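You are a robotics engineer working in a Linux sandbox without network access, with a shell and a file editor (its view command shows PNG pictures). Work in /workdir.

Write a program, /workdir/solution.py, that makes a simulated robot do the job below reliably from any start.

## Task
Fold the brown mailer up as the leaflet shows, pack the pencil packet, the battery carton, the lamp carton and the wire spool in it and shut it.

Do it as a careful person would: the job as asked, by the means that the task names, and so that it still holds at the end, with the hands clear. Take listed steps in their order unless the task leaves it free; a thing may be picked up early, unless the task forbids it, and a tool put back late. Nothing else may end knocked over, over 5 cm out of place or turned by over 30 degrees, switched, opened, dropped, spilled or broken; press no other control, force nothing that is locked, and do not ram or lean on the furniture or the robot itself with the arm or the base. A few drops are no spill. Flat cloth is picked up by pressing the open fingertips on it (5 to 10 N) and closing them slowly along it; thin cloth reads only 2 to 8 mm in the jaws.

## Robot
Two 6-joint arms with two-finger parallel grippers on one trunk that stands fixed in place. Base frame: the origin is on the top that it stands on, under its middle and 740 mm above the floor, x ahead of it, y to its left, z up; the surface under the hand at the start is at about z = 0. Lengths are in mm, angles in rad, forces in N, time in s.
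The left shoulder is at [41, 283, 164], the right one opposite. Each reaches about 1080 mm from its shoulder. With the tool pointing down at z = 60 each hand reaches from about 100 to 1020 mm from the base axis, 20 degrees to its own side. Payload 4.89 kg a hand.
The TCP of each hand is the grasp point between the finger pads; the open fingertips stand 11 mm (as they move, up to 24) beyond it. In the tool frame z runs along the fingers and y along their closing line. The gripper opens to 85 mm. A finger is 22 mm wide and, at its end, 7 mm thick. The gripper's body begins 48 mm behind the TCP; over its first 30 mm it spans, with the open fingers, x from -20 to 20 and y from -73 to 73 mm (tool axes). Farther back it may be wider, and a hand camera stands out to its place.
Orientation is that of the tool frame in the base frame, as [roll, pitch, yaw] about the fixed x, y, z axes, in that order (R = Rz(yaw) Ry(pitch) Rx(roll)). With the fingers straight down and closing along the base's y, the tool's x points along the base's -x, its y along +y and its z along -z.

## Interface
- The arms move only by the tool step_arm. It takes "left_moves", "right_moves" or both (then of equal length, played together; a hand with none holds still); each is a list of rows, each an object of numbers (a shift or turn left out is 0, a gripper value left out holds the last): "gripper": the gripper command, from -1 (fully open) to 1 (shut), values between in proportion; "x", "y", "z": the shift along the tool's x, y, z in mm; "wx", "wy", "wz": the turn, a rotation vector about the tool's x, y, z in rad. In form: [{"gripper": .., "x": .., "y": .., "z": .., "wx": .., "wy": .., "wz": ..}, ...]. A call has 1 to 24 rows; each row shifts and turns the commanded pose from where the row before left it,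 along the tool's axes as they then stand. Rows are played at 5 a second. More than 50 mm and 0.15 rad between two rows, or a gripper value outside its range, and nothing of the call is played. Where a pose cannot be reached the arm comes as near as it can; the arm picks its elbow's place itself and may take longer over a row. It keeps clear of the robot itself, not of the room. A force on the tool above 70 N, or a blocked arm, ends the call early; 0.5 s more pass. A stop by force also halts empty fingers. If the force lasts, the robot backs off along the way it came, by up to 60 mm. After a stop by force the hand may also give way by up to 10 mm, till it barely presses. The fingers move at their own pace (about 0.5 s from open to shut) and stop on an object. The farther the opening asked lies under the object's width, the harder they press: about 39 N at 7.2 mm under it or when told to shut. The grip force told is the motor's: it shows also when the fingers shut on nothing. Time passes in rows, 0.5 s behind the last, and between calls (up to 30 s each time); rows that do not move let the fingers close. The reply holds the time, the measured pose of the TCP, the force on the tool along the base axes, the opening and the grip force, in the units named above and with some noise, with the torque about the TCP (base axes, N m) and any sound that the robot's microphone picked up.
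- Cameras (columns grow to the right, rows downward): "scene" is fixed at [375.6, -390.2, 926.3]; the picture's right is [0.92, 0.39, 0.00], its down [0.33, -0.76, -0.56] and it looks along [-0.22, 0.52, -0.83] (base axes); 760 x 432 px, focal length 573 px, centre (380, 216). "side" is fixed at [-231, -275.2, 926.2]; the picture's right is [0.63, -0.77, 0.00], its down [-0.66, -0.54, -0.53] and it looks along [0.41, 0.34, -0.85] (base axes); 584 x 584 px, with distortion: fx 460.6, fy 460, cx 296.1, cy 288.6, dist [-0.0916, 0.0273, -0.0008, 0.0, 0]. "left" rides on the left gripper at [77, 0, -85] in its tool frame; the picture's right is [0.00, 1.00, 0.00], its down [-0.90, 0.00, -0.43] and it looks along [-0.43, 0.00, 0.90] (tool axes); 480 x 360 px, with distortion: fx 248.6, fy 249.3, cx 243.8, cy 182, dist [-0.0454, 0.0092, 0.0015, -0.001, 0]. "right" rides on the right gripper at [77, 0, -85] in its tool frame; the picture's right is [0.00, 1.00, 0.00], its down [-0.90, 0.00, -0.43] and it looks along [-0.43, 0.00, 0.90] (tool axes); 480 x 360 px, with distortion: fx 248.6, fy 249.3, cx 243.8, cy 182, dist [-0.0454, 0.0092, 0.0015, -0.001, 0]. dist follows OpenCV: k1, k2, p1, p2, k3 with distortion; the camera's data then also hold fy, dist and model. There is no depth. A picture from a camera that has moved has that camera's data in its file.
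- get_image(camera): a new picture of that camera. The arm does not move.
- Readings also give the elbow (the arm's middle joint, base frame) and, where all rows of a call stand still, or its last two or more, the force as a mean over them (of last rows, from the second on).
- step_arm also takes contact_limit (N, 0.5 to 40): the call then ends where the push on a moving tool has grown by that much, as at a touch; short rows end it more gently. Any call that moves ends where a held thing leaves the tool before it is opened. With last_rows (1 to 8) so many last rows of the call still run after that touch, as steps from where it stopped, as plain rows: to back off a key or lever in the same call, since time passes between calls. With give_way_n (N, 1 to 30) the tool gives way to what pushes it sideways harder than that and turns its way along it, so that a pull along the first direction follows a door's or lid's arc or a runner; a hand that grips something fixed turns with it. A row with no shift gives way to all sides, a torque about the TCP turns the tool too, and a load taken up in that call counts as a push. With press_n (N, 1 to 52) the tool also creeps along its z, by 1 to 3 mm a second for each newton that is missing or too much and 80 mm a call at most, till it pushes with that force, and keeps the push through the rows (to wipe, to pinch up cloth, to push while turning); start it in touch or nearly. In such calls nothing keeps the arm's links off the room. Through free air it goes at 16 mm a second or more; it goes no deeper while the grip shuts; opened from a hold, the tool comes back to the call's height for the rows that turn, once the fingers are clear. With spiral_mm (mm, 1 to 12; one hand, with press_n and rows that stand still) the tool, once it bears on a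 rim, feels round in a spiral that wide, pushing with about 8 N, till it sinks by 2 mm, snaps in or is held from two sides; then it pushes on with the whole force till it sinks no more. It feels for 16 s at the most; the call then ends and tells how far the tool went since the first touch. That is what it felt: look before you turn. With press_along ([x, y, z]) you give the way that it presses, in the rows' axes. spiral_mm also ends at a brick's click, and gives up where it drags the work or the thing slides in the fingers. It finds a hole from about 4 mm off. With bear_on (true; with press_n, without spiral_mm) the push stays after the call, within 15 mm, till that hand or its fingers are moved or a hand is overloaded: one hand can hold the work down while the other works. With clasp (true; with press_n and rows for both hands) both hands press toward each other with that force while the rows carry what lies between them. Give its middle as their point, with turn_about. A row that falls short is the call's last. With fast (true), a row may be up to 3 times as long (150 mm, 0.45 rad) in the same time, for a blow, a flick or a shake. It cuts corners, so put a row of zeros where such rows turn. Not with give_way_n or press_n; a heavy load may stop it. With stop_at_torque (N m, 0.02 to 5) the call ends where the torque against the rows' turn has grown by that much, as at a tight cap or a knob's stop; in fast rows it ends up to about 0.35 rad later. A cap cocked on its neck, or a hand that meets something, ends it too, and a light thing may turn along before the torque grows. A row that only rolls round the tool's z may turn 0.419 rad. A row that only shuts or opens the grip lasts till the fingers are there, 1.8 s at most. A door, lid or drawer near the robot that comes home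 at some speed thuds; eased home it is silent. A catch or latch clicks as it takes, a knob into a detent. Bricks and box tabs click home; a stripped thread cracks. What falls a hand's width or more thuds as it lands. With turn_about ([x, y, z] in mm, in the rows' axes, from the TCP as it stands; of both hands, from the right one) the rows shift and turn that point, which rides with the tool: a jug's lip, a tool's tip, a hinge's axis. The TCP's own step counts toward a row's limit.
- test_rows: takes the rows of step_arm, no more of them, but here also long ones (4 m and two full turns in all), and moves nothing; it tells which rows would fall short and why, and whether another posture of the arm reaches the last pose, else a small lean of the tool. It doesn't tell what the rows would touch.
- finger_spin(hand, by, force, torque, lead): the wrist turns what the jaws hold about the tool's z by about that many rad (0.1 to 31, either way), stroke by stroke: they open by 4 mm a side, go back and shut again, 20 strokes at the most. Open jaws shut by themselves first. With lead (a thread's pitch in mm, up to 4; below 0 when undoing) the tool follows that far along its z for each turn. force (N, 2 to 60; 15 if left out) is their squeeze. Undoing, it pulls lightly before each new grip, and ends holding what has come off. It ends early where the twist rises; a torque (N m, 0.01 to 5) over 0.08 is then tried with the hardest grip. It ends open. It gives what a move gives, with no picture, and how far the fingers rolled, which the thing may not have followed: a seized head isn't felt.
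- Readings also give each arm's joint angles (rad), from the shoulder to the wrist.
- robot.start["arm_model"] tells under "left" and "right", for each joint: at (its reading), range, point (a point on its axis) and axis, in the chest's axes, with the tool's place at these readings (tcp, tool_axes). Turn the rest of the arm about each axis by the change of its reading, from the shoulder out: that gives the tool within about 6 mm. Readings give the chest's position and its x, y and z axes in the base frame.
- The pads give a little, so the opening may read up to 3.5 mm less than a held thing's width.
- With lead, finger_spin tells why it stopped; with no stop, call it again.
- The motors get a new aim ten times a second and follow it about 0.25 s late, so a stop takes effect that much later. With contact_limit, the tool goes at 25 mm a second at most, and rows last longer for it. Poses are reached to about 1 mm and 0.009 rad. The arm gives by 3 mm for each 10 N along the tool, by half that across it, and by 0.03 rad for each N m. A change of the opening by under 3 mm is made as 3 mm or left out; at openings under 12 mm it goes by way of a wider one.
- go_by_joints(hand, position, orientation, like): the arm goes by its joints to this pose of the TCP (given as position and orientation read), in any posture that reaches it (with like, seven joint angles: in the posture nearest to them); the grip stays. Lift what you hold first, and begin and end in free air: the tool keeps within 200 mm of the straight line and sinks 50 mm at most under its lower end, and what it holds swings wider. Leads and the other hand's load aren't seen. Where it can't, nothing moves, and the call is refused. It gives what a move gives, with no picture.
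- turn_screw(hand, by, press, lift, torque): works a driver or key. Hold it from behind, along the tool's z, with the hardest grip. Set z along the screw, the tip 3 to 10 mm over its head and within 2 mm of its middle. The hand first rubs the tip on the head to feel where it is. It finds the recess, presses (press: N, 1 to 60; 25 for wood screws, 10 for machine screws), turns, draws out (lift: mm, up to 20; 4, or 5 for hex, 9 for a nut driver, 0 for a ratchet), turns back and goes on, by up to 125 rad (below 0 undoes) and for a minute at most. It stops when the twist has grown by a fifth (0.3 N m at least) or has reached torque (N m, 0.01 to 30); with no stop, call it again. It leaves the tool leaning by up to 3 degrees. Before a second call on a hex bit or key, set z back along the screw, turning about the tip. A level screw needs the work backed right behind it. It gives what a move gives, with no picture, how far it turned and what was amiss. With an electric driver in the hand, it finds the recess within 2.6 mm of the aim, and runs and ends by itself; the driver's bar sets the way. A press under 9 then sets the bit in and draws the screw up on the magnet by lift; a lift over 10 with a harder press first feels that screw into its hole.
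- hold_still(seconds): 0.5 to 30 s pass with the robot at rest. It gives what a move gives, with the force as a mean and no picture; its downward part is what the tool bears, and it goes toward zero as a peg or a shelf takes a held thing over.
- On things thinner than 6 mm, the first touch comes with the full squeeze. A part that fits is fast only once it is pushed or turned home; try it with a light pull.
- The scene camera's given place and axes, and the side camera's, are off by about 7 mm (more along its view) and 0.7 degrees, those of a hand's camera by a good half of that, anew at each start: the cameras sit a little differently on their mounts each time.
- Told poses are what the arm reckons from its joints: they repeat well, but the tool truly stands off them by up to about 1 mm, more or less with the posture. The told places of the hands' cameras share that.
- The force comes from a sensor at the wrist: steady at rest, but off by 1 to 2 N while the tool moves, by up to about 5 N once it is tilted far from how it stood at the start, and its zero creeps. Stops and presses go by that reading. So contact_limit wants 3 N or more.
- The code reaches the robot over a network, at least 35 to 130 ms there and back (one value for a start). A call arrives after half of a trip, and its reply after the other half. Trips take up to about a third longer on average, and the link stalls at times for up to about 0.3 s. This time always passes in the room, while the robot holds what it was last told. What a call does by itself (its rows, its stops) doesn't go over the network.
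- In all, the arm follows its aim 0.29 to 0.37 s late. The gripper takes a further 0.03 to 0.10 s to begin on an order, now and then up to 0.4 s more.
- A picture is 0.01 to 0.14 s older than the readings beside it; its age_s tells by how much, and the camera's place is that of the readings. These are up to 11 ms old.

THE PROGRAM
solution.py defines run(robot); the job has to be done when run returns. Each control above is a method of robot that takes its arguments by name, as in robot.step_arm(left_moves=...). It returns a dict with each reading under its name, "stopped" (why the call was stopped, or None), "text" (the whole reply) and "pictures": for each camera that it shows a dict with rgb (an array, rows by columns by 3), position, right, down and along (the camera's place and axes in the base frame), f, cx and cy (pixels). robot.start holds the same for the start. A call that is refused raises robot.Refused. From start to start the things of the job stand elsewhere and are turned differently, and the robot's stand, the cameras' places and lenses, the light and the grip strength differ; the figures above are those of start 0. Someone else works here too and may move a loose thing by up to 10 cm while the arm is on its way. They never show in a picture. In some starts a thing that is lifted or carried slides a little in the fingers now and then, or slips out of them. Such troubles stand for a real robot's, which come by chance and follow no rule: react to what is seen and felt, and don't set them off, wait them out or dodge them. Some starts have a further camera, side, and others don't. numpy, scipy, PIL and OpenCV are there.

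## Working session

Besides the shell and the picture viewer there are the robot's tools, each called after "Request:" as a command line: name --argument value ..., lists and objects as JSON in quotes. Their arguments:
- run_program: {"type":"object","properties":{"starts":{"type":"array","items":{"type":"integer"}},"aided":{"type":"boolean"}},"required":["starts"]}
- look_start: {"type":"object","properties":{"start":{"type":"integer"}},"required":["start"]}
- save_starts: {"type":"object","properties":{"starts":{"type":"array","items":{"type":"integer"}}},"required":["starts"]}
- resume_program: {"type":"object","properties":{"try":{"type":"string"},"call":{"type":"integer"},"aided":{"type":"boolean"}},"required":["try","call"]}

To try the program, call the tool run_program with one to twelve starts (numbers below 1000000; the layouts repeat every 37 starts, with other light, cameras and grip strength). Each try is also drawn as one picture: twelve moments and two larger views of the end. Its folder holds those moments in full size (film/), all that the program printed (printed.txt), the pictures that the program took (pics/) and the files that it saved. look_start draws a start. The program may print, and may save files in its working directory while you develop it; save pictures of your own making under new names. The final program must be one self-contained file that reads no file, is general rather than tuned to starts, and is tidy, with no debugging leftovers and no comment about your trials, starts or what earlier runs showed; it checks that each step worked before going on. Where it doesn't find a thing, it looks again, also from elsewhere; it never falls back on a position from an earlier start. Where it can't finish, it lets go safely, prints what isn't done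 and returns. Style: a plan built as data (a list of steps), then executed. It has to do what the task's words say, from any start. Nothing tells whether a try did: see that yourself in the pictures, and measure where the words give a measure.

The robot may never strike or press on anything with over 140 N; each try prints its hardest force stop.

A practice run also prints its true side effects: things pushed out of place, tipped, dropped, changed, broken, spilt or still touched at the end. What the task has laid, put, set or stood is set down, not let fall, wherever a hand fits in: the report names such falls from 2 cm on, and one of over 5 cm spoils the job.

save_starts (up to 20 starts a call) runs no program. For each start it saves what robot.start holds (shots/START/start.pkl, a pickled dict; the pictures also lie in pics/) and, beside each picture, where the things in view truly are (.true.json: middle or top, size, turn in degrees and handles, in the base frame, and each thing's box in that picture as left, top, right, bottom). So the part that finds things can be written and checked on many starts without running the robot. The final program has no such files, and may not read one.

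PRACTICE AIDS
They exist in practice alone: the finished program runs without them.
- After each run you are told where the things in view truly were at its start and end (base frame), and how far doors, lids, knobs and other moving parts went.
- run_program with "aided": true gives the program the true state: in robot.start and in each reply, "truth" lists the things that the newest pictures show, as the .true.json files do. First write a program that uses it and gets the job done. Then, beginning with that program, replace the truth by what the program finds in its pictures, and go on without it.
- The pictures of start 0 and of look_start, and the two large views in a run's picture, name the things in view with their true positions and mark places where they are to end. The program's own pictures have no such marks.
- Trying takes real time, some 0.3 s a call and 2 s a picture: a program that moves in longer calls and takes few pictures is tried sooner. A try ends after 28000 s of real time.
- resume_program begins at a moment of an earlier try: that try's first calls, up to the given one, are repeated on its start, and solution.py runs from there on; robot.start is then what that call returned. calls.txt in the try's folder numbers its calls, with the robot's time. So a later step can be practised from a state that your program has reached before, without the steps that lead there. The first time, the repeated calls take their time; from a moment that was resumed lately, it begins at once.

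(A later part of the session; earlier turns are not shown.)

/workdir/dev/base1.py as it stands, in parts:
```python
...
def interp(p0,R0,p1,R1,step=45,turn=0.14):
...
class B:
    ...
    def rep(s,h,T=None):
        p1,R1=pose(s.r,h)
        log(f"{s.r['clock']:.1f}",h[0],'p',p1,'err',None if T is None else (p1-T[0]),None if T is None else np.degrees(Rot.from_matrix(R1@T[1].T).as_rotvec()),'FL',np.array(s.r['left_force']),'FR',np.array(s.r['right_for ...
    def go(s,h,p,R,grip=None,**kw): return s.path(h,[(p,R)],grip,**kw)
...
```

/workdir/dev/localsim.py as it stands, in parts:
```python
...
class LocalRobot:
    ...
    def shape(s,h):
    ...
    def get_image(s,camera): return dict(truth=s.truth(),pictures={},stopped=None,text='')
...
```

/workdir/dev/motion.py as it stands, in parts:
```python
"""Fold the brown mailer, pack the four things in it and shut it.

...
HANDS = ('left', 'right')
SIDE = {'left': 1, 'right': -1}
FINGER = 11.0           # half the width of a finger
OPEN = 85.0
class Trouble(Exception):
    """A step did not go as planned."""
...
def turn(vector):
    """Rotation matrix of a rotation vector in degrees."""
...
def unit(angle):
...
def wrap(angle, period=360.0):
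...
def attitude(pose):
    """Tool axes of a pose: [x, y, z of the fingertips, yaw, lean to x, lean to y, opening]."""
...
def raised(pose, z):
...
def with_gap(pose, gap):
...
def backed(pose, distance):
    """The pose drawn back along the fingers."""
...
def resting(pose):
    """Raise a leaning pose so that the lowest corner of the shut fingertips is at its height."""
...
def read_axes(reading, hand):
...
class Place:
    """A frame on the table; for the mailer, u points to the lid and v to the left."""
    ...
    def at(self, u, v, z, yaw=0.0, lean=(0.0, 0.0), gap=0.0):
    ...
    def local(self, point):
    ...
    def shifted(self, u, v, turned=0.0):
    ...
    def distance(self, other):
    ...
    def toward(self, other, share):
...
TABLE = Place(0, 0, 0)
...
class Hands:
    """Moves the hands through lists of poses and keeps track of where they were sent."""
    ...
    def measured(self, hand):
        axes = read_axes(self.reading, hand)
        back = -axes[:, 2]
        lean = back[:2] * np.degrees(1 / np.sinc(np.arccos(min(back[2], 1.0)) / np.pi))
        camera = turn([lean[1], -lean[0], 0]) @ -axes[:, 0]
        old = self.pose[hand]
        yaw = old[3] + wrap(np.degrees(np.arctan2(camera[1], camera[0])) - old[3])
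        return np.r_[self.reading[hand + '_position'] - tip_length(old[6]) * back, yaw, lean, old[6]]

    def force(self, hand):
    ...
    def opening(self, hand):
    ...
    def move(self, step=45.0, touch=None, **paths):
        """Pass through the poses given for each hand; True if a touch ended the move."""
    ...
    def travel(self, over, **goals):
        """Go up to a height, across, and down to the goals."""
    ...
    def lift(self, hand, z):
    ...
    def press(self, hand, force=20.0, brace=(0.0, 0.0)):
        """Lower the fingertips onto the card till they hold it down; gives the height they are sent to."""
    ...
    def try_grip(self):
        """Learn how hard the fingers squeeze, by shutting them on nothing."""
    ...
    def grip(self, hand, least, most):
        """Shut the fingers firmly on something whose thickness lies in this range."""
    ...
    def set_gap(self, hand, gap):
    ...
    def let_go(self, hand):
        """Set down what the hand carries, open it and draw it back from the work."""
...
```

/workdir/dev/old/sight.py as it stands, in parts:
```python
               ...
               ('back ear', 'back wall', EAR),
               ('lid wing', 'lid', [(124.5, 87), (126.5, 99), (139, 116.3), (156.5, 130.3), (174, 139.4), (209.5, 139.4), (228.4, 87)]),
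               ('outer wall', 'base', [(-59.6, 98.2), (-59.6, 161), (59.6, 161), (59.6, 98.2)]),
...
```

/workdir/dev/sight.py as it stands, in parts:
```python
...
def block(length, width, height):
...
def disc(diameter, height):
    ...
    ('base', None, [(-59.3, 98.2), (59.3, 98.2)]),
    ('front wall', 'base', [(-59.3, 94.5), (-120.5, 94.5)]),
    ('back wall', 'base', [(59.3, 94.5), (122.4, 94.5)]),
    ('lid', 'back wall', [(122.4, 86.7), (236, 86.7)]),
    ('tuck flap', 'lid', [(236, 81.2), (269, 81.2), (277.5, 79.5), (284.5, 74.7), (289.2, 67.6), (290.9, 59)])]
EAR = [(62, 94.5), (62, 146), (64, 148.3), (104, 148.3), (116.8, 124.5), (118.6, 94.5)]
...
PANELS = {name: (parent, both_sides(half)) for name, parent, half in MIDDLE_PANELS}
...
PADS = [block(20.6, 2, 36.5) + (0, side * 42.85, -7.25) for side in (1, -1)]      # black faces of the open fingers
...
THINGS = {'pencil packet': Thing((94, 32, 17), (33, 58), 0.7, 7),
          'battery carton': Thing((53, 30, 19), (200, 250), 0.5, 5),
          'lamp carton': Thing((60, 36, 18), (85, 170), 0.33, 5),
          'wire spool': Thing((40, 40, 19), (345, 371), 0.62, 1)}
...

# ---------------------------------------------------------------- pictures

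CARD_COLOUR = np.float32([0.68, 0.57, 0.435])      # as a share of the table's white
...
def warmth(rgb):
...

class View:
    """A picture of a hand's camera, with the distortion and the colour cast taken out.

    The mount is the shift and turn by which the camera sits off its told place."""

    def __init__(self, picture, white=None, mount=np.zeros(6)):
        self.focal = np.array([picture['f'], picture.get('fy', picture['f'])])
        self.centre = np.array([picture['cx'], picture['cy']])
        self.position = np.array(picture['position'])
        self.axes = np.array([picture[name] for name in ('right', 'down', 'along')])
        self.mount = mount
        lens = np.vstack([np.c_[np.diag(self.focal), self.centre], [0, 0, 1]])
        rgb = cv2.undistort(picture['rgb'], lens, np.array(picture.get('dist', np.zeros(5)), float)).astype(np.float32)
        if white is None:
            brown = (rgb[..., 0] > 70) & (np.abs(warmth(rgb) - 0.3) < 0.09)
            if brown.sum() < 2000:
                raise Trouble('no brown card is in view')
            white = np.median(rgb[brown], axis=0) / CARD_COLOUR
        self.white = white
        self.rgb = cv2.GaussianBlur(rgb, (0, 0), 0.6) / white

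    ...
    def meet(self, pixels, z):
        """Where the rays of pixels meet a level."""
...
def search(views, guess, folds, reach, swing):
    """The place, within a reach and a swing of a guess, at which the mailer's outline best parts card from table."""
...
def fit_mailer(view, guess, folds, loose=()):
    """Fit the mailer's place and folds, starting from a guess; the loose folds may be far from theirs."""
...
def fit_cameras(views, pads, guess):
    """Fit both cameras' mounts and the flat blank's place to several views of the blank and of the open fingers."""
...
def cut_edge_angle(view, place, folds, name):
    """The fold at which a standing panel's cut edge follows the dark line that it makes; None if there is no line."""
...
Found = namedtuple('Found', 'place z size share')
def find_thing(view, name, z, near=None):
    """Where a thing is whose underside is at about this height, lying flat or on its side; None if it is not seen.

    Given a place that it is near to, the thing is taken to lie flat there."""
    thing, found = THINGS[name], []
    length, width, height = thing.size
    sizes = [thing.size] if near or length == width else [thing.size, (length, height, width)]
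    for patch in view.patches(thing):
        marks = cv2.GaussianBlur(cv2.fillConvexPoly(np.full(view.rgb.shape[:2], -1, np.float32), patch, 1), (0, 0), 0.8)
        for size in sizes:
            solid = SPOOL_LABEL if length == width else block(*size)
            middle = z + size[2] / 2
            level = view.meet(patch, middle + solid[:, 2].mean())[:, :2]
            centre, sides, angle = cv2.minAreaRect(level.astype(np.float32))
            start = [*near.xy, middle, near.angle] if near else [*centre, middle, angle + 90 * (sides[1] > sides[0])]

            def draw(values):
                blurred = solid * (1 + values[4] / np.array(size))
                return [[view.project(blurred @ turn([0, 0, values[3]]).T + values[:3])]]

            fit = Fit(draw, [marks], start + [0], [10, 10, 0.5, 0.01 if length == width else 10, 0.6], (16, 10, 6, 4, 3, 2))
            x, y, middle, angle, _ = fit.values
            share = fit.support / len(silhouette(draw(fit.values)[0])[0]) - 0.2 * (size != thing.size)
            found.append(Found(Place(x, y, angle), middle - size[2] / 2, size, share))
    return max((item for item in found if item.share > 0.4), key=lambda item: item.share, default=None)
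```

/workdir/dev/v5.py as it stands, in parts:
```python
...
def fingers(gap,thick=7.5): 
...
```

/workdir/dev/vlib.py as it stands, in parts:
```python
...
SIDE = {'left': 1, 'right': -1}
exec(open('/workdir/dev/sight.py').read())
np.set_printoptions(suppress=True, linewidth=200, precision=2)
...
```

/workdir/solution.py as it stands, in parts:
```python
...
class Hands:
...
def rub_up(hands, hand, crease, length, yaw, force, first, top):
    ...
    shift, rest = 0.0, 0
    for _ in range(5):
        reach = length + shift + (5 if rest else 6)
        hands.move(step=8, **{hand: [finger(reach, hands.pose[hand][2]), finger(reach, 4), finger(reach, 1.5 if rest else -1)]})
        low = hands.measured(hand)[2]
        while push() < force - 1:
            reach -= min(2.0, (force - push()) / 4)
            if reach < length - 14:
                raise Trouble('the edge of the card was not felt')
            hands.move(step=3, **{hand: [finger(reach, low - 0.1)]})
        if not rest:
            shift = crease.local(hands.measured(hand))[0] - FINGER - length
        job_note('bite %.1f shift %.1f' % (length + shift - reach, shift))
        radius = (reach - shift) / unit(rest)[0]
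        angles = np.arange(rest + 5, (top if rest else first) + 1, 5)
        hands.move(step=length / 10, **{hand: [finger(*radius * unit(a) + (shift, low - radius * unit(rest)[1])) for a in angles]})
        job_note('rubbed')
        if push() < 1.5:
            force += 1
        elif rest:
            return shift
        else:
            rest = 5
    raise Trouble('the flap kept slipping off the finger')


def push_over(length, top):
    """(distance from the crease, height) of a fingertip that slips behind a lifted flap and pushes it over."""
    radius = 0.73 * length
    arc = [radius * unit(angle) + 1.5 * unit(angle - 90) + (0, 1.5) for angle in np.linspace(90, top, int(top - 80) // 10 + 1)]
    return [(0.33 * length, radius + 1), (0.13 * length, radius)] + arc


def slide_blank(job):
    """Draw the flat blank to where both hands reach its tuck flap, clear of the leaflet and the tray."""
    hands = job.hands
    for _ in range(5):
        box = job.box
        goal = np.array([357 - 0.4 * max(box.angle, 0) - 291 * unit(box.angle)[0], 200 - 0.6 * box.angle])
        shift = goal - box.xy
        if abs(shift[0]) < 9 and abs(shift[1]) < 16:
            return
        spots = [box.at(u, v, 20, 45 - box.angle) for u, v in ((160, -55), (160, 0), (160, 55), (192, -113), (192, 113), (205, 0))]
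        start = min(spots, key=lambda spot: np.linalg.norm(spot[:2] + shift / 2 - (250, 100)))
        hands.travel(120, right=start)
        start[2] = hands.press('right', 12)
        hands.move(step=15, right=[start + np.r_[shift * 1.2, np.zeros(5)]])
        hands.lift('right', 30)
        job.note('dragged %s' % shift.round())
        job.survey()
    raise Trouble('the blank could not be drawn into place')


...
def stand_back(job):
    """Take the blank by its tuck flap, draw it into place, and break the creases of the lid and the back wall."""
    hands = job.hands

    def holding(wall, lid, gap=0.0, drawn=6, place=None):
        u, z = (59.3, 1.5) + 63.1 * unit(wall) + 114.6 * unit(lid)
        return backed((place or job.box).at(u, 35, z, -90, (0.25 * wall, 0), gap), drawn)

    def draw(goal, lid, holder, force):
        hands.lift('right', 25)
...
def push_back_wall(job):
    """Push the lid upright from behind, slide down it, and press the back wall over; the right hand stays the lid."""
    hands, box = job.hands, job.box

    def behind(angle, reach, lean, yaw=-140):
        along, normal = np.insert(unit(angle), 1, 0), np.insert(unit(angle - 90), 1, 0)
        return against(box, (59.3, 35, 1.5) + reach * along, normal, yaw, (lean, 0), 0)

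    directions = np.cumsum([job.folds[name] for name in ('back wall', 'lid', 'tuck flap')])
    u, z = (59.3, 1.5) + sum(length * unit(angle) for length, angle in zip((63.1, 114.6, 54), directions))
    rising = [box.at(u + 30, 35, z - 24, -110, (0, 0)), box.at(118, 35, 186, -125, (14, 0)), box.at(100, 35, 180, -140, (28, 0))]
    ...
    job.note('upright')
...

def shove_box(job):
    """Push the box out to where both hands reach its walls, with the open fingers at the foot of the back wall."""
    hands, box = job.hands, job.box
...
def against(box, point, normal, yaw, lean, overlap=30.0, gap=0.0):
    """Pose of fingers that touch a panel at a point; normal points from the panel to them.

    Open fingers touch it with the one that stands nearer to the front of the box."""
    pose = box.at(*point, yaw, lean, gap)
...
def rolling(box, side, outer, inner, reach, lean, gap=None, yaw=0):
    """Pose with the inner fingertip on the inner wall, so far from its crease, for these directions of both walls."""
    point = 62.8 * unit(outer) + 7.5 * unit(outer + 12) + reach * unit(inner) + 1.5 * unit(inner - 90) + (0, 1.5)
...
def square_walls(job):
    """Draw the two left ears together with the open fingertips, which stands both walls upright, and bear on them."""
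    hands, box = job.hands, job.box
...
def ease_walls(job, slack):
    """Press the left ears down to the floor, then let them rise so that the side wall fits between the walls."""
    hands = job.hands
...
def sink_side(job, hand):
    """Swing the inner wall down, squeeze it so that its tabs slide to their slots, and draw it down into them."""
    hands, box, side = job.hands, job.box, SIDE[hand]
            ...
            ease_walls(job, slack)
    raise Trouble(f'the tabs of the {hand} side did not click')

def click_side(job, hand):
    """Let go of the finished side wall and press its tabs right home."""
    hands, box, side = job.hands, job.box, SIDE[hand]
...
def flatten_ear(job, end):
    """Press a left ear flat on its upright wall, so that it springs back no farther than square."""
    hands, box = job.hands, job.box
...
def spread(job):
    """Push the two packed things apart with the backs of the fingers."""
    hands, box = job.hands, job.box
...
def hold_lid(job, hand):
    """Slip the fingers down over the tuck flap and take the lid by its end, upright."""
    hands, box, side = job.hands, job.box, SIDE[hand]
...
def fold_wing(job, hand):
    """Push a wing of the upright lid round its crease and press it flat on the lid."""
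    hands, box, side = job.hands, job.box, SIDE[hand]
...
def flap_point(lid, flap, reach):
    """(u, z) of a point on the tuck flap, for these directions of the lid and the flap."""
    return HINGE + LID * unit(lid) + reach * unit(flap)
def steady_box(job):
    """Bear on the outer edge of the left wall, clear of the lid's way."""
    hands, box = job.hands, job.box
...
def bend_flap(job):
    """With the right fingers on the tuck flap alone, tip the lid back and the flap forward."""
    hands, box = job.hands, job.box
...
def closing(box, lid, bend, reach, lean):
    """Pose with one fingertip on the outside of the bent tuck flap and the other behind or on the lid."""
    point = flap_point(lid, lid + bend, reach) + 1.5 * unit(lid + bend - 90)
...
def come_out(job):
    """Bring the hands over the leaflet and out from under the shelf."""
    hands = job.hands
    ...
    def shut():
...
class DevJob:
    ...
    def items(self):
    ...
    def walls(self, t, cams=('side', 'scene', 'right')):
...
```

```bash
cd /workdir/dev; python3 - <<'E'
s=open('sight.py').read()
a=s.index("        if white is None:"); b=s.index("        self.rgb = cv2.Gauss")
s=s[:a]+s[b:]
s=s.replace("def __init__(self, picture, white=None, mount=np.zeros(6)):","def __init__(self, picture, white, mount):")
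s=s.replace('''class View:''','''def white_of(pictures):
    """The colour that a camera gives the table, told from that of the card, which is never overexposed."""
    rgb = np.vstack([picture['rgb'] for picture in pictures]).astype(np.float32)
    brown = (rgb[..., 0] > 70) & (np.abs(warmth(rgb) - 0.3) < 0.09)
    if brown.mean() < 0.01:
        raise Trouble('no brown card is in view')
    return np.median(rgb[brown], axis=0) / CARD_COLOUR


class View:''')
s=s.replace("item.share > 0.4)","item.share > 0.35)")
s+='''

# ---------------------------------------------------------------- what is known of the work

def overhead(box, hand):
    if hand == 'left':
        return TABLE.at(345, 205, 262, -90)
    return TABLE.at(215, 150, 280, 0, (15, 0), OPEN)


def beside(box, hand):
    return box.at(8, SIDE[hand] * 145, 170, 0, (4, 0))


def over_floor(box, hand):
    return box.at(0, SIDE[hand] * 60, 175, 0, (4, 0), OPEN)


def over_lid(box, hand):
    return box.at(70, SIDE[hand] * 120, 250, 0, (0, 0), 40)


class Job:
    """The hands, their cameras, and where the mailer and the packed things were last seen."""

    def __init__(self, robot):
        self.robot = robot
        self.hands = Hands(robot)
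        self.cameras = {}
        self.box = None
        self.folds = {name: 0.0 for name in PANELS if name != 'base' and 'tab' not in name}
        self.packed = {}

    def picture(self, hand):
        """A picture of a hand's camera, once the hand has come to rest."""
        self.hands.move(**{hand: [self.hands.pose[hand]]})
        return self.robot.get_image(camera=hand)['pictures'][hand]

    def view(self, hand):
        return View(self.picture(hand), *self.cameras[hand])

    def look(self, hand, vantage=beside, changed=None):
        """Find the mailer anew, and with it the folds that should have changed to the given angles; gives the view."""
        changed = changed or {}
        states = [{**self.folds, **{name: share * angle + (1 - share) * self.folds[name] for name, angle in changed.items()}}
                  for share in ((1, 0.5, 0) if changed else (1,))]
        pose = vantage(self.box, hand)
        for _ in range(4):
            self.hands.travel(110, **{hand: pose})
            view = self.view(hand)
            guesses = self.box, search([view], self.box, states[0], 110, 35)
            fit = max((fit_mailer(view, guess, folds, changed) for guess in guesses for folds in states),
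                      key=lambda fit: fit.support)
            if fit.share < 0.45 or fit.support < 50 or fit.doubt[:2].max() > 2:
                pose = with_gap(raised(pose + (-25, -20 * SIDE[hand], 0, 0, 0, 0, 0), 280), OPEN)
                continue
            self.box = Place(*fit.values[:3])
            self.folds.update((name, angle) for name, angle in zip(self.folds, fit.values[3:]) if name in changed)
            if np.linalg.norm(vantage(self.box, hand)[:2] - pose[:2]) < 25 or vantage is overhead:
                return view
            pose = vantage(self.box, hand)
        raise Trouble('the mailer was not found')

    def confirm(self, hand, vantage=beside):
        """Make sure that the mailer is still where the other hand took hold of it."""
        box = self.box
        self.look(hand, vantage)
        if self.box.distance(box) > 10 or abs(self.box.angle - box.angle) > 6:
            raise Trouble('the mailer has moved')

    def check(self, hand, vantage, folds):
        """Look at folds, given with their least and their usual angle; gives those that fall short."""
        view = self.look(hand, vantage, {name: usual for name, (_, usual) in folds.items()})
        for name, (_, usual) in folds.items():
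            if name.endswith(('ear', 'wing', 'flap')) and self.folds['back wall'] > 45 and self.folds['lid'] < 45:
                self.folds[name] = cut_edge_angle(view, self.box, self.folds, name) or self.folds[name]
            elif usual == 90 and abs(self.folds[name] - usual) < 4:
                self.folds[name] = usual
        return [f'the {name} stands at {self.folds[name]:.0f} degrees'
                for name, (least, _) in folds.items() if self.folds[name] < least]

    def find_packed(self):
        """Look into the box and note what lies in it."""
        view = self.look('left', over_floor)
        things = {name: find_thing(view, name, 3) for name in THINGS}
        self.packed = {name: thing for name, thing in things.items()
                       if thing and (np.abs(self.box.local(thing.place.xy)) < (52, 85)).all()}
'''
open('sight.py','w').write(s)
E
cat > steps.py <<'E'


# ---------------------------------------------------------------- finding the blank

PARKED = {'left': TABLE.at(400, 400, 288), 'right': TABLE.at(400, -120, 288)}
SURVEY = {'left': [TABLE.at(230, 200, 280, 0, (15, 0), OPEN), TABLE.at(230, 110, 260, -90, (0, 0), OPEN),
                   TABLE.at(250, 170, 250, -165, (-10, 0), OPEN)],
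          'right': [TABLE.at(240, 130, 250, 170, (-10, 0), OPEN), TABLE.at(230, 190, 260, 90, (0, 0), OPEN),
                    TABLE.at(215, 150, 280, 0, (15, 0), OPEN)]}


def come_out(job):
    """Bring the hands over the leaflet and out from under the shelf."""
    hands = job.hands
    hands.move(**{hand: [raised(hands.pose[hand], 288)] for hand in HANDS})
    hands.move(left=[TABLE.at(400, 260, 288)], right=[PARKED['right']])
    hands.try_grip()


def pads_in_camera(start, hand):
    """The open fingers' pads in the axes of the hand's camera, as it is told to sit."""
    camera = start['pictures'][hand]
    axes = np.array([camera[name] for name in ('right', 'down', 'along')])
    offset = np.subtract(start[hand + '_position'], camera['position'])
    return [(pad @ read_axes(start, hand).T + offset) @ axes.T for pad in PADS]


def find_blank(job):
    """Look at the flat blank from three sides with each hand, and learn from that how the cameras sit."""
    hands, views, whites = job.hands, {}, {}
    hands.move(right=[PARKED['right']])
    for hand in HANDS:
        pictures = []
        for pose in SURVEY[hand]:
            hands.move(**{hand: [pose]})
            pictures.append(job.picture(hand))
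        if hand == 'left':
            hands.move(left=[TABLE.at(340, 260, 288, -60), PARKED['left']])
        whites[hand] = white_of(pictures)
        views[hand] = [View(picture, whites[hand], np.zeros(6)) for picture in pictures]
    card = np.vstack([view.meet(np.argwhere(view.card() > 0.5)[:, ::-1], 3) for view in views['left']])
    guess = search(views['left'], Place(*np.median(card, axis=0)[:2], 0), {}, 120, 180)
    fit = fit_cameras(views, {hand: pads_in_camera(job.robot.start, hand) for hand in HANDS}, guess)
    if fit.share < 0.5:
        raise Trouble('the blank was not made out')
    job.box = Place(*fit.values[:3])
    job.cameras = {hand: (whites[hand], mount) for hand, mount in zip(HANDS, fit.values[3:].reshape(2, 6))}


# ---------------------------------------------------------------- back wall and front wall

FLAT_PLACE = Place(115, 196, -12)       # where the lid's crease is broken
BACK_PLACE = Place(185, 194, -14)       # the back wall's
WALL_PLACE = Place(263, 194, -14)       # where the front wall, the ears and the right side are folded
SIDE_PLACE = Place(245, 62, -18)        # the left side
SHUT_PLACE = Place(270, 105, -6)        # where the box is packed and shut


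def other(hand):
    return 'right' if hand == 'left' else 'left'


def against(box, point, normal, yaw, lean, overlap, gap=0.0):
    """Pose of fingers that touch a panel at a point; normal points from the panel to them.

    Open fingers touch it with the one that stands nearer to the front of the box."""
    pose = box.at(*point, yaw, lean, gap)
    normal = np.r_[box.axes @ normal[:2], normal[2]]
    axes = attitude(pose)
    x, y, z = axes.T @ normal
    pose[:3] += normal * (1.5 + FINGER * abs(x) + (3.75 if gap else 7.5) * abs(y) + overlap * max(z, 0))
    if gap:
        pose[:3] += (gap / 2 + 3.75) * axes[:, 1] * np.sign(axes[:2, 1] @ box.axes[:, 0])
    return pose


def rub_up(hands, hand, crease, length, yaw, force, first, top):
    """Lift a flat flap by rubbing a fingertip up its edge; the crease's u points out along the flap.

    A first short stroke leaves the edge standing off the table, so that the finger has a safe hold for the
    second. Gives how much farther out than expected the edge was felt."""
    def finger(out, z):
        return crease.at(FINGER + out, 0, z, yaw)

    def push():
        return (hands.force(hand) - zero)[:2] @ crease.axes[:, 0]

    hands.travel(80, **{hand: finger(length + 6, 20)})
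    zero = hands.force(hand)
    shift, rest = 0.0, 0
    for _ in range(5):
        reach = length + shift + (5 if rest else 6)
        hands.move(step=8, **{hand: [finger(reach, z) for z in (hands.pose[hand][2], 4, 1.5 if rest else -1)]})
        low = hands.measured(hand)[2]
        while push() < force - 1:
            reach -= min(2.0, (force - push()) / 4)
            if reach < length - 14:
                raise Trouble('the edge of the card was not felt')
            hands.move(step=3, **{hand: [finger(reach, low - 0.1)]})
        if not rest:
            shift = crease.local(hands.measured(hand))[0] - FINGER - length
        radius = (reach - shift) / unit(rest)[0]
        centre = shift, low - radius * unit(rest)[1]
        angles = np.arange(rest + 5, (top if rest else first) + 1, 5)
        hands.move(step=length / 10, **{hand: [finger(*radius * unit(angle) + centre) for angle in angles]})
        if push() < 1.5:
            force += 1
        elif rest:
            return shift
        else:
            rest = 5
    raise Trouble('the flap kept slipping off the finger')


def push_over(length, top):
    """(distance from the crease, height) of a fingertip that slips behind a lifted flap and pushes it over."""
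    radius = 0.73 * length
    angles = np.linspace(90, top, int(top - 80) // 10 + 1)
    arc = [radius * unit(angle) + 1.5 * unit(angle - 90) + (0, 1.5) for angle in angles]
    return [(0.33 * length, radius + 1), (0.13 * length, radius)] + arc


def slide_blank(job):
    """Draw the flat blank to where both hands reach its tuck flap, clear of the leaflet and the tray."""
    hands = job.hands
    hands.travel(250, left=PARKED['left'])
    for _ in range(6):
        job.look('right', overhead)
        box = job.box
        goal = np.array([357 - 0.4 * max(box.angle, 0) - 291 * unit(box.angle)[0], 200 - 0.6 * box.angle])
        shift = goal - box.xy
        if abs(shift[0]) < 9 and abs(shift[1]) < 16:
            return
        spots = [box.at(u, v, 20, 45 - box.angle)
                 for u, v in ((160, -55), (160, 0), (160, 55), (192, -113), (192, 113), (205, 0))]
        start = min(spots, key=lambda spot: np.linalg.norm(spot[:2] + shift / 2 - (250, 100)))
        hands.travel(120, right=start)
        start[2] = hands.press('right', 12)
        hands.move(step=15, right=[start + np.r_[shift * 1.2, np.zeros(5)]])
        hands.lift('right', 30)
        job.box = Place(*goal, box.angle)
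    raise Trouble('the blank could not be drawn into place')


def lift_flap(job):
    """Hold the lid down and stand the tuck flap up, so that there is something to take the blank by."""
    hands = job.hands
    slide_blank(job)
    v = np.clip(-20 - 1.2 * job.box.angle, -40, 10)
    hands.travel(60, right=resting(job.box.at(156, v, 30, 90, (-17, -20))))
    hands.press('right')
    job.confirm('left', overhead)
    job.box = job.box.shifted(rub_up(hands, 'left', job.box.shifted(237, v), 54, 0, 10, 25, 55), 0)
    crease = job.box.shifted(237 + FINGER, v)
    hands.move(step=12, left=[crease.at(d, np.interp(d, [-10, 30], [25, 0]), z) for d, z in push_over(54, 110)])
    hands.move(step=15, left=[crease.at(30, 25, 45), crease.at(30, 25, 75)])


def lift_lid(job):
    """Take the blank by its tuck flap, draw it into place, and break the creases of the lid and the back wall."""
    hands = job.hands

    def holding(wall, lid, gap=0.0, drawn=6, place=None):
        u, z = (59.3, 1.5) + 63.1 * unit(wall) + 114.6 * unit(lid)
        return backed((place or job.box).at(u, 35, z, -90, (0.25 * wall, 0), gap), drawn)

    def draw(goal, lid, holder, force):
        hands.lift('right', 25)
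        hands.move(step=15, right=np.linspace(hands.pose['right'], resting(holder), 6)[1:],
                   left=[holding(0, lid, place=job.box.toward(goal, share)) for share in np.linspace(0.2, 1, 5)])
        job.box = goal
        hands.press('right', force)

    hands.travel(75, left=job.box.at(245, 35, 7, -90, gap=70))
    hands.move(step=4, left=[holding(0, 0, gap) for gap in (30, 18)])
    hands.grip('left', 1.5, 6)
    draw(FLAT_PLACE, 0, FLAT_PLACE.at(80, -55, 25, 30, (-6, -15)), 14)
    hands.move(step=15, left=[holding(0, lid) for lid in np.linspace(7.5, 90, 12)])
    hands.move(step=15, left=[holding(0, lid) for lid in (80, 70, 60, 55)])
    draw(BACK_PLACE, 55, BACK_PLACE.at(-15, -45, 25, 20, (-19, 0)), 30)
    way = np.linspace((0, 55), (82, 112), 10)
    hands.move(step=15, left=[holding(*angles) for angles in way[1:]])
    hands.move(step=15, left=[holding(*angles) for angles in np.linspace(way[-1], (36, 74), 6)[1:]])
    hands.set_gap('left', 24)
    hands.move(left=[holding(36, 74, 24, 30), holding(36, 76, 24, 70)])


def push_back_wall(job):
    """Push the lid upright from behind, slide down it, and press the back wall over; the right hand stays the lid."""
    hands, box = job.hands, job.box

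    def behind(angle, reach, lean, yaw=-140):
        along, normal = np.insert(unit(angle), 1, 0), np.insert(unit(angle - 90), 1, 0)
        return against(box, (59.3, 35, 1.5) + reach * along, normal, yaw, (lean, 0), 0)

    if 'right' not in hands.pressing:
        hands.travel(25, right=resting(box.at(-15, -45, 25, 20, (-19, 0))))
        hands.press('right', 30)
    directions = np.cumsum([job.folds[name] for name in ('back wall', 'lid', 'tuck flap')])
    u, z = (59.3, 1.5) + sum(length * unit(angle) for length, angle in zip((63.1, 114.6, 54), directions))
    rising = [box.at(u + 30, 35, z - 24, -110), box.at(118, 35, 186, -125, (14, 0)), box.at(100, 35, 180, -140, (28, 0))]
    hands.move(left=[raised(rising[0], z + 30)])
    hands.move(step=20, left=rising)
    hands.move(step=15, left=[box.at(u, 35, z, -135, (lean, 0))
                              for u, z, lean in ((107, 110, 30), (118, 65, 27), (121, 36, 24))])
    way = [behind(angle, 50, np.interp(angle, [56, 95], [24, 32]), np.interp(angle, [56, 95], [-135, -150]))
           for angle in np.linspace(56, 164, 12)]
    hands.move(step=10, left=way)
    hands.move(step=12, left=way[-2:2:-1])
    hands.move(step=12, left=[behind(*point) for point in ((78, 75, 34), (66, 120, 30), (62, 170, 18), (60, 225, 0), (62, 270, 0))])


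def shove_box(job):
    """Push the box out to where both hands reach its walls, with the open fingers at the foot of the back wall."""
    hands, box = job.hands, job.box

    def pushing(place, u):
        return place.at(u, -12, 7, 0, (-6, 0), 70)

    hands.travel(15, right=box.at(10, -40, 15, 0, (-6, 0), 30))
    hands.move(right=[pushing(box, 36)])
    hands.move(left=[TABLE.at(390, 210, 285, -90)])
    hands.move(step=15, right=[pushing(box.toward(WALL_PLACE.shifted(1, 5), share), 47) for share in np.linspace(0, 1, 5)])
    job.box = WALL_PLACE
    hands.move(right=[pushing(WALL_PLACE, 20)])
    hands.move(left=[TABLE.at(350, 320, 255, -60)])
    job.look('right')
    if job.box.distance(WALL_PLACE) > 15 or abs(job.box.angle - WALL_PLACE.angle) > 6:
        raise Trouble('the box did not follow the push')


def raise_front_wall(job):
    hands, box = job.hands, job.box
    hands.move(right=[box.at(-90, -110, 80, 90), box.at(-120, -90, 80, 180)])
    if 'left' not in hands.pressing:
        hands.travel(250, left=box.at(17, 13, 25, -12, (4, 10)))
        hands.press('left', 36, 8 * box.axes[:, 0])
    if job.folds['front wall'] < 30:
        box = job.box = box.shifted(-rub_up(hands, 'right', box.shifted(-59, -55, 180), 60.5, 0, 13, 25, 55), 0)
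    else:
        hands.travel(80, right=box.at(-140, -55, 20, 180))
    way = []
    for d, z in push_over(60.5, 166):
        share = np.interp(d, [-10, 30], [1, 0])
        way.append(box.at(-59 - FINGER - d, -55 - 15 * share, z + 2 * share, 180, (0, -18 * share)))
    hands.move(step=10, right=way)
    hands.move(step=12, right=way[-2:1:-1])
    hands.move(step=3, right=[way[1], way[0]])
    hands.move(right=[way[0] + (-10, -20, 40, 0, 0, 0, 0)])
    hands.lift('left', 95)


# ---------------------------------------------------------------- ears and side walls

def hold_floor(job, hand):
    """Have the other hand hold the box down, on its own side, while this hand works."""
    hands, holder = job.hands, other(hand)
    if holder not in hands.pressing:
        job.look(hand)
        hands.travel(95, **{holder: job.box.at(2, 48 if holder == 'left' else -142, 25)})
        hands.press(holder, 30)
        job.confirm(hand)


# Yaw, lean (along u, outward) and opening of the hand that folds an ear: as it starts, and from half way on.
EAR_ATTITUDES = {('right', -1): ((90, -4, 5, 0), (0, 0, 14, 0)), ('right', 1): ((90, -10, 32, 0), (0, 0, 12, 0)),
                 ('left', -1): ((90, 22, 0, 52), (90, 17, 4, 28)), ('left', 1): ((90, -12, 32, 0), (0, 0, 4, 0))}


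def fold_ear(job, hand, end):
    """Push an ear round its crease till it nearly lies on its wall; end is -1 in front, 1 at the back."""
    hold_floor(job, hand)
    hands, box, side = job.hands, job.box, SIDE[hand]
    first, last = np.array(EAR_ATTITUDES[hand, end]) * (-side, 1, side, 1)
    up, inward, out = np.array([[end * 0.34, 0, 0.94], [-end * 0.94, 0, 0.34], [0, side, 0]])

    def finger(angle):
        along, normal = unit(angle) @ [out, inward], unit(angle - 90) @ [out, inward]
        point = (end * 59, side * 94.5, 1.5) + np.interp(angle, [0, 60, 100, 140], [40, 24, 16, 9]) * up + 42 * along
        yaw, *lean, gap = first + np.interp(angle, [10, 80], [0, 1]) * (last - first)
        return against(box, point, normal, yaw, lean, 16, gap)

    start = finger(-26) + np.r_[box.axes[:, 0] * (-3 if first[3] else 11 * end), 4 * (end < 0), np.zeros(4)]
    outside = start + np.r_[(28 if end > 0 else 0) * box.axes @ out[:2], np.zeros(5)]
    hands.lift(hand, 110)
    hands.travel(110, **{hand: backed(outside, 70) if end > 0 else raised(start, 70)})
    hands.move(step=15, **{hand: [outside, start]})
    hands.move(step=15, **{hand: [finger(angle) for angle in np.linspace(-5, 162, 11)]})
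    hands.move(step=15, **{hand: [finger(angle) for angle in (145, 128, 110, 90, 68)] + [backed(finger(60), 80)]})


def rolling(box, side, outer, inner, reach, lean, gap=None, yaw=0):
    """Pose with the inner fingertip on the inner wall, so far from its crease, for these directions of both walls."""
    point = 62.8 * unit(outer) + 7.5 * unit(outer + 12) + reach * unit(inner) + 1.5 * unit(inner - 90) + (0, 1.5)
    point += np.interp(inner, [140, 165], [np.interp(yaw, [0, 45], [7.5, FINGER]), 0]) * unit(-lean)
    gap = (1.5 - point[0]) / unit(lean)[0] if gap is None else gap
    out, z = point + gap / 2 * unit(-lean)
    return box.at(0, side * (98.2 + out), z, -side * yaw, (0, side * lean), gap)


RAISING = [(0, 56, 47, 14, 0, 90), (0, 60, 42, 22, 0, 90), (0, 64, 36, 28, 0, 90), (0, 68, 26, 28, 0, 90),
           (15, 83, 25, 28, 0, 90), (30, 98, 24, 28, 0, 90), (42, 110, 24, 28, 0, 45), (55, 121, 24, 28, 0),
           (70, 138, 29, 28, 40), (82, 154, 33, 28, 42), (90, 170, 33, 27), (90, 190, 34, 20)]
SINKING = [(90, 205, 40, 14), (90, 218, 45, 8), (90, 230, 49, 3), (90, 240, 52, 0)]


def raise_side(job, hand):
    """Lift the side wall's end, sweep the outer wall upright and lay the inner wall over the ears."""
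    hands, side = job.hands, SIDE[hand]
    shift = rub_up(hands, hand, job.box.shifted(0, side * 168.5, side * 90), 60, -180 * side, 8, 40, 50)
    job.box = job.box.shifted(0, side * shift)
    for point in RAISING:
        hands.move(step=10, **{hand: [rolling(job.box, side, *point)]})


def square_walls(job):
    """Draw the two left ears together with the open fingertips, which stands both walls upright, and bear on them."""
    hands, box = job.hands, job.box

    def tips(gap, sunk):
        return box.at(0, 104, np.interp(gap, [23, 46, 67, 85], [53.5, 61, 65, 67]) - sunk, -90, (0, -8), gap)

    hands.move(left=[raised(hands.pose['left'], 90), tips(OPEN, -25)])
    hands.move(step=5, left=[tips(OPEN, -5), tips(OPEN, 5)])
    hands.move(left=[tips(gap, 5.5) for gap in np.linspace(80, 25, 12)])
    ease_walls(job, 1.0)


def ease_walls(job, slack):
    """Press the left ears down to the floor, then let them rise so that the side wall fits between the walls."""
    hands = job.hands
    hands.move(step=3, left=[raised(hands.pose['left'], 44.0)])
    hands.move(step=3, left=[raised(hands.pose['left'], hands.measured('left')[2] + slack)])
    hands.pressing.add('left')


def sink_side(job, hand):
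    """Swing the inner wall down, squeeze it so that its tabs slide to their slots, and draw it down into them."""
    hands, box, side = job.hands, job.box, SIDE[hand]
    clicks = hands.clicks
    hands.move(step=10, **{hand: [rolling(box, side, *point) for point in SINKING]})
    for push, slack in ((15, 2.2), (19, 0.0), (23, 1.2), (28, 1.0)):
        for gap, middle in ((31, 84.2), (26, 86.5), (21, 88), (17, 90), (0, 94.5), (14, 95)):
            hands.move(step=10, **{hand: [box.at(0, side * middle, 16, gap=gap)]})
        gap = max(0.0, 11.5 - 7.2 * push / hands.strength[hand])
        hands.set_gap(hand, gap)
        hands.move(step=3, **{hand: [box.at(0, side * 95, 2, gap=gap)]})
        hands.move(step=3, **{hand: [box.at(0, side * 95, 7, gap=gap)]})
        if hands.clicks > clicks:
            return
        hands.set_gap(hand, 16)
        hands.move(step=5, **{hand: [box.at(0, side * 87, 8, gap=31)]})
        if hand == 'right':
            ease_walls(job, slack)
    raise Trouble(f'the tabs of the {hand} side did not click')


def press_side(job, hand):
    """Let go of the finished side wall and press its tabs right home."""
    hands, box, side = job.hands, job.box, SIDE[hand]
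    hands.set_gap(hand, 16)
    hands.move(step=8, **{hand: [box.at(0, side * 89, 15, gap=32)]})
    if hand == 'right':
        hands.lift('left', 100)
    hands.lift(hand, 80)
    hands.move(**{hand: [box.at(0, side * 87, 80)]})
    hands.move(step=3, **{hand: [box.at(0, side * 87, 55)]})
    hands.lift(hand, 80)


def fold_side(job, hand):
    """Fold a side's outer wall up and its inner wall down over the ears, till its tabs click into the floor."""
    if hand == 'right':
        hold_floor(job, hand)
    else:
        hold_box(job, SIDE_PLACE)
    raise_side(job, hand)
    if hand == 'right':
        square_walls(job)
    sink_side(job, hand)
    press_side(job, hand)
    job.folds.update({'front wall': 90, 'back wall': 90, f'{hand} front ear': 90, f'{hand} back ear': 90})


def hold_box(job, place):
    """Have the right hand take the finished right wall, slide the box to a place and bear on it."""
    hands = job.hands
    if 'right' in hands.pressing and job.box.distance(place) < 15:
        return
    if 'right' not in hands.pressing:
        job.look('left')
        hands.travel(80, right=job.box.at(0, -94.5, 80, gap=36))
        if hands.move(step=5, touch=10, right=[job.box.at(0, -94.5, 32, gap=36)]):
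            raise Trouble('the fingers missed the wall')
        hands.grip('right', 6, 13)
    if place.xy[1] > job.box.xy[1]:
        hands.move(left=[TABLE.at(330, 330, 200, -45)])
    hands.move(step=3, right=[raised(hands.pose['right'], 32.5)])
    hands.move(step=15, right=[job.box.toward(place, share).at(0, -94.5, 32.5) for share in np.linspace(0, 1, 5)])
    job.box = place
    hands.move(step=3, right=[place.at(0, -94.5, 25)])
    hands.pressing.add('right')
    job.confirm('left')


def flatten_ear(job, end):
    """Press a left ear flat on its upright wall, so that it springs back no farther than square."""
    hold_box(job, SIDE_PLACE)
    hands, box = job.hands, job.box
    axes = np.array([[0, 1, 0], [-end, 0, 0]])

    def finger(angle):
        point = (end * 59, 94.5, 24) + 42 * unit(angle) @ axes
        return against(box, point, unit(angle - 90) @ axes, 0, (-18 * end, 4), 0)

    hands.travel(90, left=finger(40))
    hands.move(step=15, left=[finger(angle) for angle in np.linspace(60, 176, 8)])
    hands.move(step=15, left=[finger(angle) for angle in (150, 128, 110, 90, 68)] + [raised(finger(60), 90)])


# ---------------------------------------------------------------- packing

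TRAY_VIEW = TABLE.at(150, -90, 150, -70, gap=OPEN)
SEARCH_VIEWS = [TRAY_VIEW, TABLE.at(190, -110, 250, -70, gap=OPEN), TABLE.at(260, -120, 250, 0, (8, 0), OPEN),
                TABLE.at(190, 90, 250, 0, (8, 0), OPEN)]


def place_box(job):
    """Slide the box to where it is packed, and take the right arm out of the left one's way."""
    hold_box(job, SHUT_PLACE)
    hands = job.hands
    hands.move(step=3, right=[raised(hands.pose['right'], 32)])
    hands.set_gap('right', 24)
    hands.lift('right', 90)
    hands.move(right=[job.box.at(0, -180, 130), TABLE.at(360, -130, 230, -60), TABLE.at(440, -50, 290, -60)])
    job.find_packed()


def seek(job, name):
    """Find a thing that is still to be packed, first on the tray and then round it."""
    job.hands.travel(130, left=job.box.at(-80, 0, 130, gap=OPEN))
    for pose in SEARCH_VIEWS:
        job.hands.move(left=[pose])
        thing = find_thing(job.view('left'), name, 4)
        if thing:
            return thing
    raise Trouble(f'the {name} was not found')


def free_spot(job, size, u, v):
    """The spot near (u, v) on the floor of the box with the most room for a thing and the fingers beside it."""
    def fill(image, solid, value):
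        pixels = solid[:len(solid) // 2, 1::-1] + np.array(image.shape[::-1]) // 2
        return cv2.fillConvexPoly(image, np.round(pixels).astype(np.int32), value)

    def outline(size):
        return disc(size[0], 0) if size[0] == size[1] else block(*size)

    floor = fill(np.zeros((121, 201), np.uint8), block(112, 178, 0), 1)
    for thing in job.packed.values():
        turned = outline(thing.size) @ turn([0, 0, thing.place.angle - job.box.angle]).T
        fill(floor, turned + (*job.box.local(thing.place.xy), 0), 0)
    needed = fill(fill(np.zeros((101, 81), np.uint8), outline(size), 1), block(2 * FINGER, size[1] + 24, 0), 1)
    room = cv2.erode(cv2.distanceTransform(floor, cv2.DIST_L2, 5), needed, borderValue=0)
    us, vs = np.mgrid[-60:61, -100:101]
    merit = np.minimum(room, 4) - 0.15 * np.hypot(us - u, vs - v) - 100 * ((np.abs(us - u) > 8) | (np.abs(vs) > 35))
    return us.flat[merit.argmax()], vs.flat[merit.argmax()]


def pack(job, name, u, v, lean, more_lean=0, turned=0):
    """Take a thing across its width and lay it near (u, v) in the box, the hand leaning away from the nearer wall.

    The round spool is taken with more lean and set down turned, which keeps the hand off the robot's stand."""
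    hands = job.hands

    def holding(place, z, gap=0.0, more=0):
        return resting(place.at(0, 0, z, 0, (lean + more, 0), gap))

    def taking(thing, z):
        angle = 20 if thing.size[0] == thing.size[1] else wrap(thing.place.angle + 90, 180) - 90
        return holding(Place(*thing.place.xy, angle), z, thing.size[1] + 12, more_lean)

    thing = seek(job, name)
    for _ in range(4):
        hands.travel(110, left=taking(thing, 60))
        seen, thing = thing, find_thing(job.view('left'), name, 4)
        if thing and thing.place.distance(seen.place) < 8:
            break
        thing = thing or seek(job, name)
    width = thing.size[1]
    hands.move(left=[taking(thing, 60), taking(thing, 36)])
    if hands.move(step=5, touch=6, left=[taking(thing, 8)]):
        raise Trouble(f'the fingers met something beside the {name}')
    hands.grip('left', width - 4, width + 3)
    hands.carrying = True
    spot = job.box.shifted(*free_spot(job, thing.size, u, v), turned)
    hands.travel(85, left=holding(spot.shifted(-60, -40), 85))
    hands.move(left=[holding(spot, 85)])
    spot = spot.shifted(-slipped(job, name, spot, 81), 0)
    hands.move(step=20, left=[holding(spot, 85), holding(spot, 30)])
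    hands.move(step=4, touch=4, left=[holding(spot, 3)])
    hands.carrying = False
    hands.set_gap('left', width + 9)
    hands.lift('left', 90)
    job.find_packed()
    if name not in job.packed:
        raise Trouble(f'the {name} is not in the box')


def slipped(job, name, spot, z):
    """How far along its length the held thing sits off the spot over which the hand holds it."""
    held = find_thing(job.view('left'), name, z - 1, spot)
    return float(np.clip(spot.local(held.place.xy)[0], -15, 15)) if held else 0.0


def spread(job):
    """Push the two packed things apart with the backs of the fingers."""
    hands, box = job.hands, job.box

    def between(z, gap):
        return box.at(14, -1, z, 0, (-7, 0), gap)

    hands.move(left=[between(90, 0), between(36, 0)])
    if not hands.move(step=5, touch=5, left=[between(14, 0)]):
        hands.move(left=[between(14, gap) for gap in (20, 40, 64)])
        hands.set_gap('left', 50)
    hands.lift('left', 90)
    job.find_packed()


def check_packed(job):
    job.find_packed()
    missing = [name for name in THINGS if name not in job.packed]
    if missing:
        raise Trouble('not seen in the box: ' + ', '.join(missing))


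# ---------------------------------------------------------------- the lid

HINGE = np.array([61.0, 64.6])      # the lid's crease on the upright back wall
LID = 114.6


def hold_lid(job, hand):
    """Slip the fingers down over the tuck flap and take the lid by its end, upright."""
    hands, side = job.hands, SIDE[hand]
    if hand in hands.pressing:
        return
    if other(hand) in hands.pressing:
        hands.set_gap(other(hand), 50)
        hands.lift(other(hand), 250)
        hands.move(**{other(hand): [job.box.at(60, -170 * side, 250)]})
    job.look('left')
    box = job.box

    def over(u, z, gap):
        return box.at(u, side * 58, HINGE[1] + LID + z, -90 * side, (0, 8 * side), gap)

    hands.move(left=[box.at(0, 150, 250, -45) if hand == 'left' else box.at(70, 170, 200)], right=[box.at(90, -170, 220)])
    hands.travel(HINGE[1] + LID + 70, **{hand: over(82, 70, OPEN)})
    hands.move(step=15, **{hand: [over(82, 25, OPEN)]})
    hands.move(step=5, **{hand: [over(72, 20, 45), over(HINGE[0], 15, 16)]})
    hands.move(step=6, **{hand: [over(HINGE[0], -11, 16)]})
    hands.grip(hand, 1.5, 6)
    hands.move(step=2, **{hand: [over(HINGE[0], -14, 0)]})
    hands.pressing.add(hand)
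    job.folds['lid'] = 0.0


def fold_wing(job, hand):
    """Push a wing of the upright lid round its crease and press it flat on the lid."""
    hold_lid(job, other(hand))
    hands, box, side = job.hands, job.box, SIDE[hand]
    axes = np.array([[0, side, 0], [-1, 0, 0]])

    def finger(angle):
        point = (HINGE[0], side * 87, HINGE[1] + 68) + 41 * unit(angle) @ axes
        lean = (np.interp(angle, [30, 120], [0, -18]), side * np.interp(angle, [60, 150], [20, 12]))
        return against(box, point, unit(angle - 90) @ axes, 0, lean, 18)

    hands.travel(190, **{hand: finger(-28)})
    hands.move(step=15, **{hand: [finger(angle) for angle in np.linspace(-8, 178, 12)]})
    hands.move(step=15, **{hand: [finger(angle) for angle in (150, 128, 110, 90, 72)]})
    hands.move(step=15, **{hand: [box.at(45, side * 135, 150, 0, (0, side * 8))]})
    hands.move(**{hand: [box.at(62, side * 120, 215)]})


def flap_point(lid, flap, reach):
    """(u, z) of a point on the tuck flap, for these directions of the lid and the flap."""
    return HINGE + LID * unit(lid) + reach * unit(flap)


def steady_box(job):
    """Bear on the outer edge of the left wall, clear of the lid's way."""
    hands = job.hands
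    if 'left' not in hands.pressing:
        hands.move(left=[job.box.at(40, 170, max(220, hands.pose['left'][2]))])
        job.confirm('left')
        hands.travel(110, left=job.box.at(-10, 102, 80, -90, (0, 24)))
        hands.move(step=3, left=[job.box.at(-10, 102, 58, -90, (0, 24))])
        hands.pressing.add('left')


def bend_flap(job):
    """With the right fingers on the tuck flap alone, tip the lid back and the flap forward."""
    hold_lid(job, 'right')
    hands, box = job.hands, job.box

    def holding(lid, flap, gap=0.0, reach=26):
        u, z = flap_point(lid, flap, reach)
        return box.at(u, -40, z, 90, (90 - flap, 0), gap)

    hands.set_gap('right', 16)
    hands.move(step=10, right=[holding(90, 90, 16)])
    hands.grip('right', 1.5, 6)
    steady_box(job)
    hands.move(step=14, right=[holding(90 - 62 * share, 90 + 56 * share) for share in np.linspace(0.125, 1, 8)])
    hands.move(step=14, right=[holding(lid, flap) for lid, flap in ((45, 140), (60, 135), (75, 135))])
    hands.set_gap('right', 40)
    hands.move(right=[holding(75, 135, 40, 85)])


def closing(box, lid, bend, reach, lean):
    """Pose with one fingertip on the outside of the bent tuck flap and the other behind or on the lid."""
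    point = flap_point(lid, lid + bend, reach) + 1.5 * unit(lid + bend - 90)
    across = unit(-lean)
    slope = across @ unit(lid - 90)
    gap = min(62.0, (1.5 - (point - HINGE) @ unit(lid - 90)) / max(slope, 0.01))
    u, z = point + gap / 2 * across
    return box.at(u, -25, z, 90, (lean, 0), gap)


def seating(box, lid, along, lean, gap):
    """Pose with the rear fingertip on the lid, so far from its crease."""
    u, z = HINGE + along * unit(lid) + 1.5 * unit(lid - 90) - gap / 2 * unit(-lean)
    return box.at(u, -25, z, 90, (lean, 0), gap)


CLOSING = [(62, 50, 40, 10), (80, 60, 40, 10), (95, 66, 40, 10), (108, 76, 40, 8), (118, 90, 39, 4),
           (126, 102, 37, -2), (135, 110, 35, -8), (145, 112, 33, -14), (153, 112, 31, -18), (159, 111, 29, -20)]
SEATING = [(162, 78, -20, 46), (165, 80, -14, 52), (170, 84, -7, 58), (175, 88, 0, 62), (178, 88, 0, 62), (181, 88, 0, 62)]


def shut_lid(job):
    """Bring the lid down with its flap curled in behind the front wall, and press it home."""
    steady_box(job)
    hands, box = job.hands, job.box
    hands.travel(255, right=closing(box, *CLOSING[0]) + np.r_[box.axes @ (28, 0), np.zeros(5)])
    for point in CLOSING:
        hands.move(step=10, right=[closing(box, *point)])
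    for point in SEATING:
        hands.move(step=8, right=[seating(box, *point)])
    hands.lift('right', 90)
    hands.move(right=[box.at(-42, -25, 80, 90)])
    hands.move(step=3, right=[box.at(-42, -25, 60.5, 90)])
    hands.lift('right', 100)
    hands.lift('left', 100)
    hands.move(right=[box.at(60, -150, 150)])
E
cat > plan.py <<'E'


# ---------------------------------------------------------------- the plan

# A step with an eye (a hand and its vantage) is done once that hand sees each of its folds, which are given with
# their least and their usual angle. The other steps check their own outcome.
Step = namedtuple('Step', 'what action args eye folds tries', defaults=((), None, None, 3))


def side_folds(hand):
    return {f'{hand} outer wall': (84, 90), f'{hand} wall top': (60, 90), f'{hand} inner wall': (60, 90)}


PLAN = [
    Step('bring the hands out', come_out),
    Step('find the blank', find_blank),
    Step('lift the tuck flap', lift_flap, (), ('left', overhead), {'tuck flap': (30, 55)}, 4),
    Step('lift the lid and the back wall', lift_lid, (), ('left', overhead),
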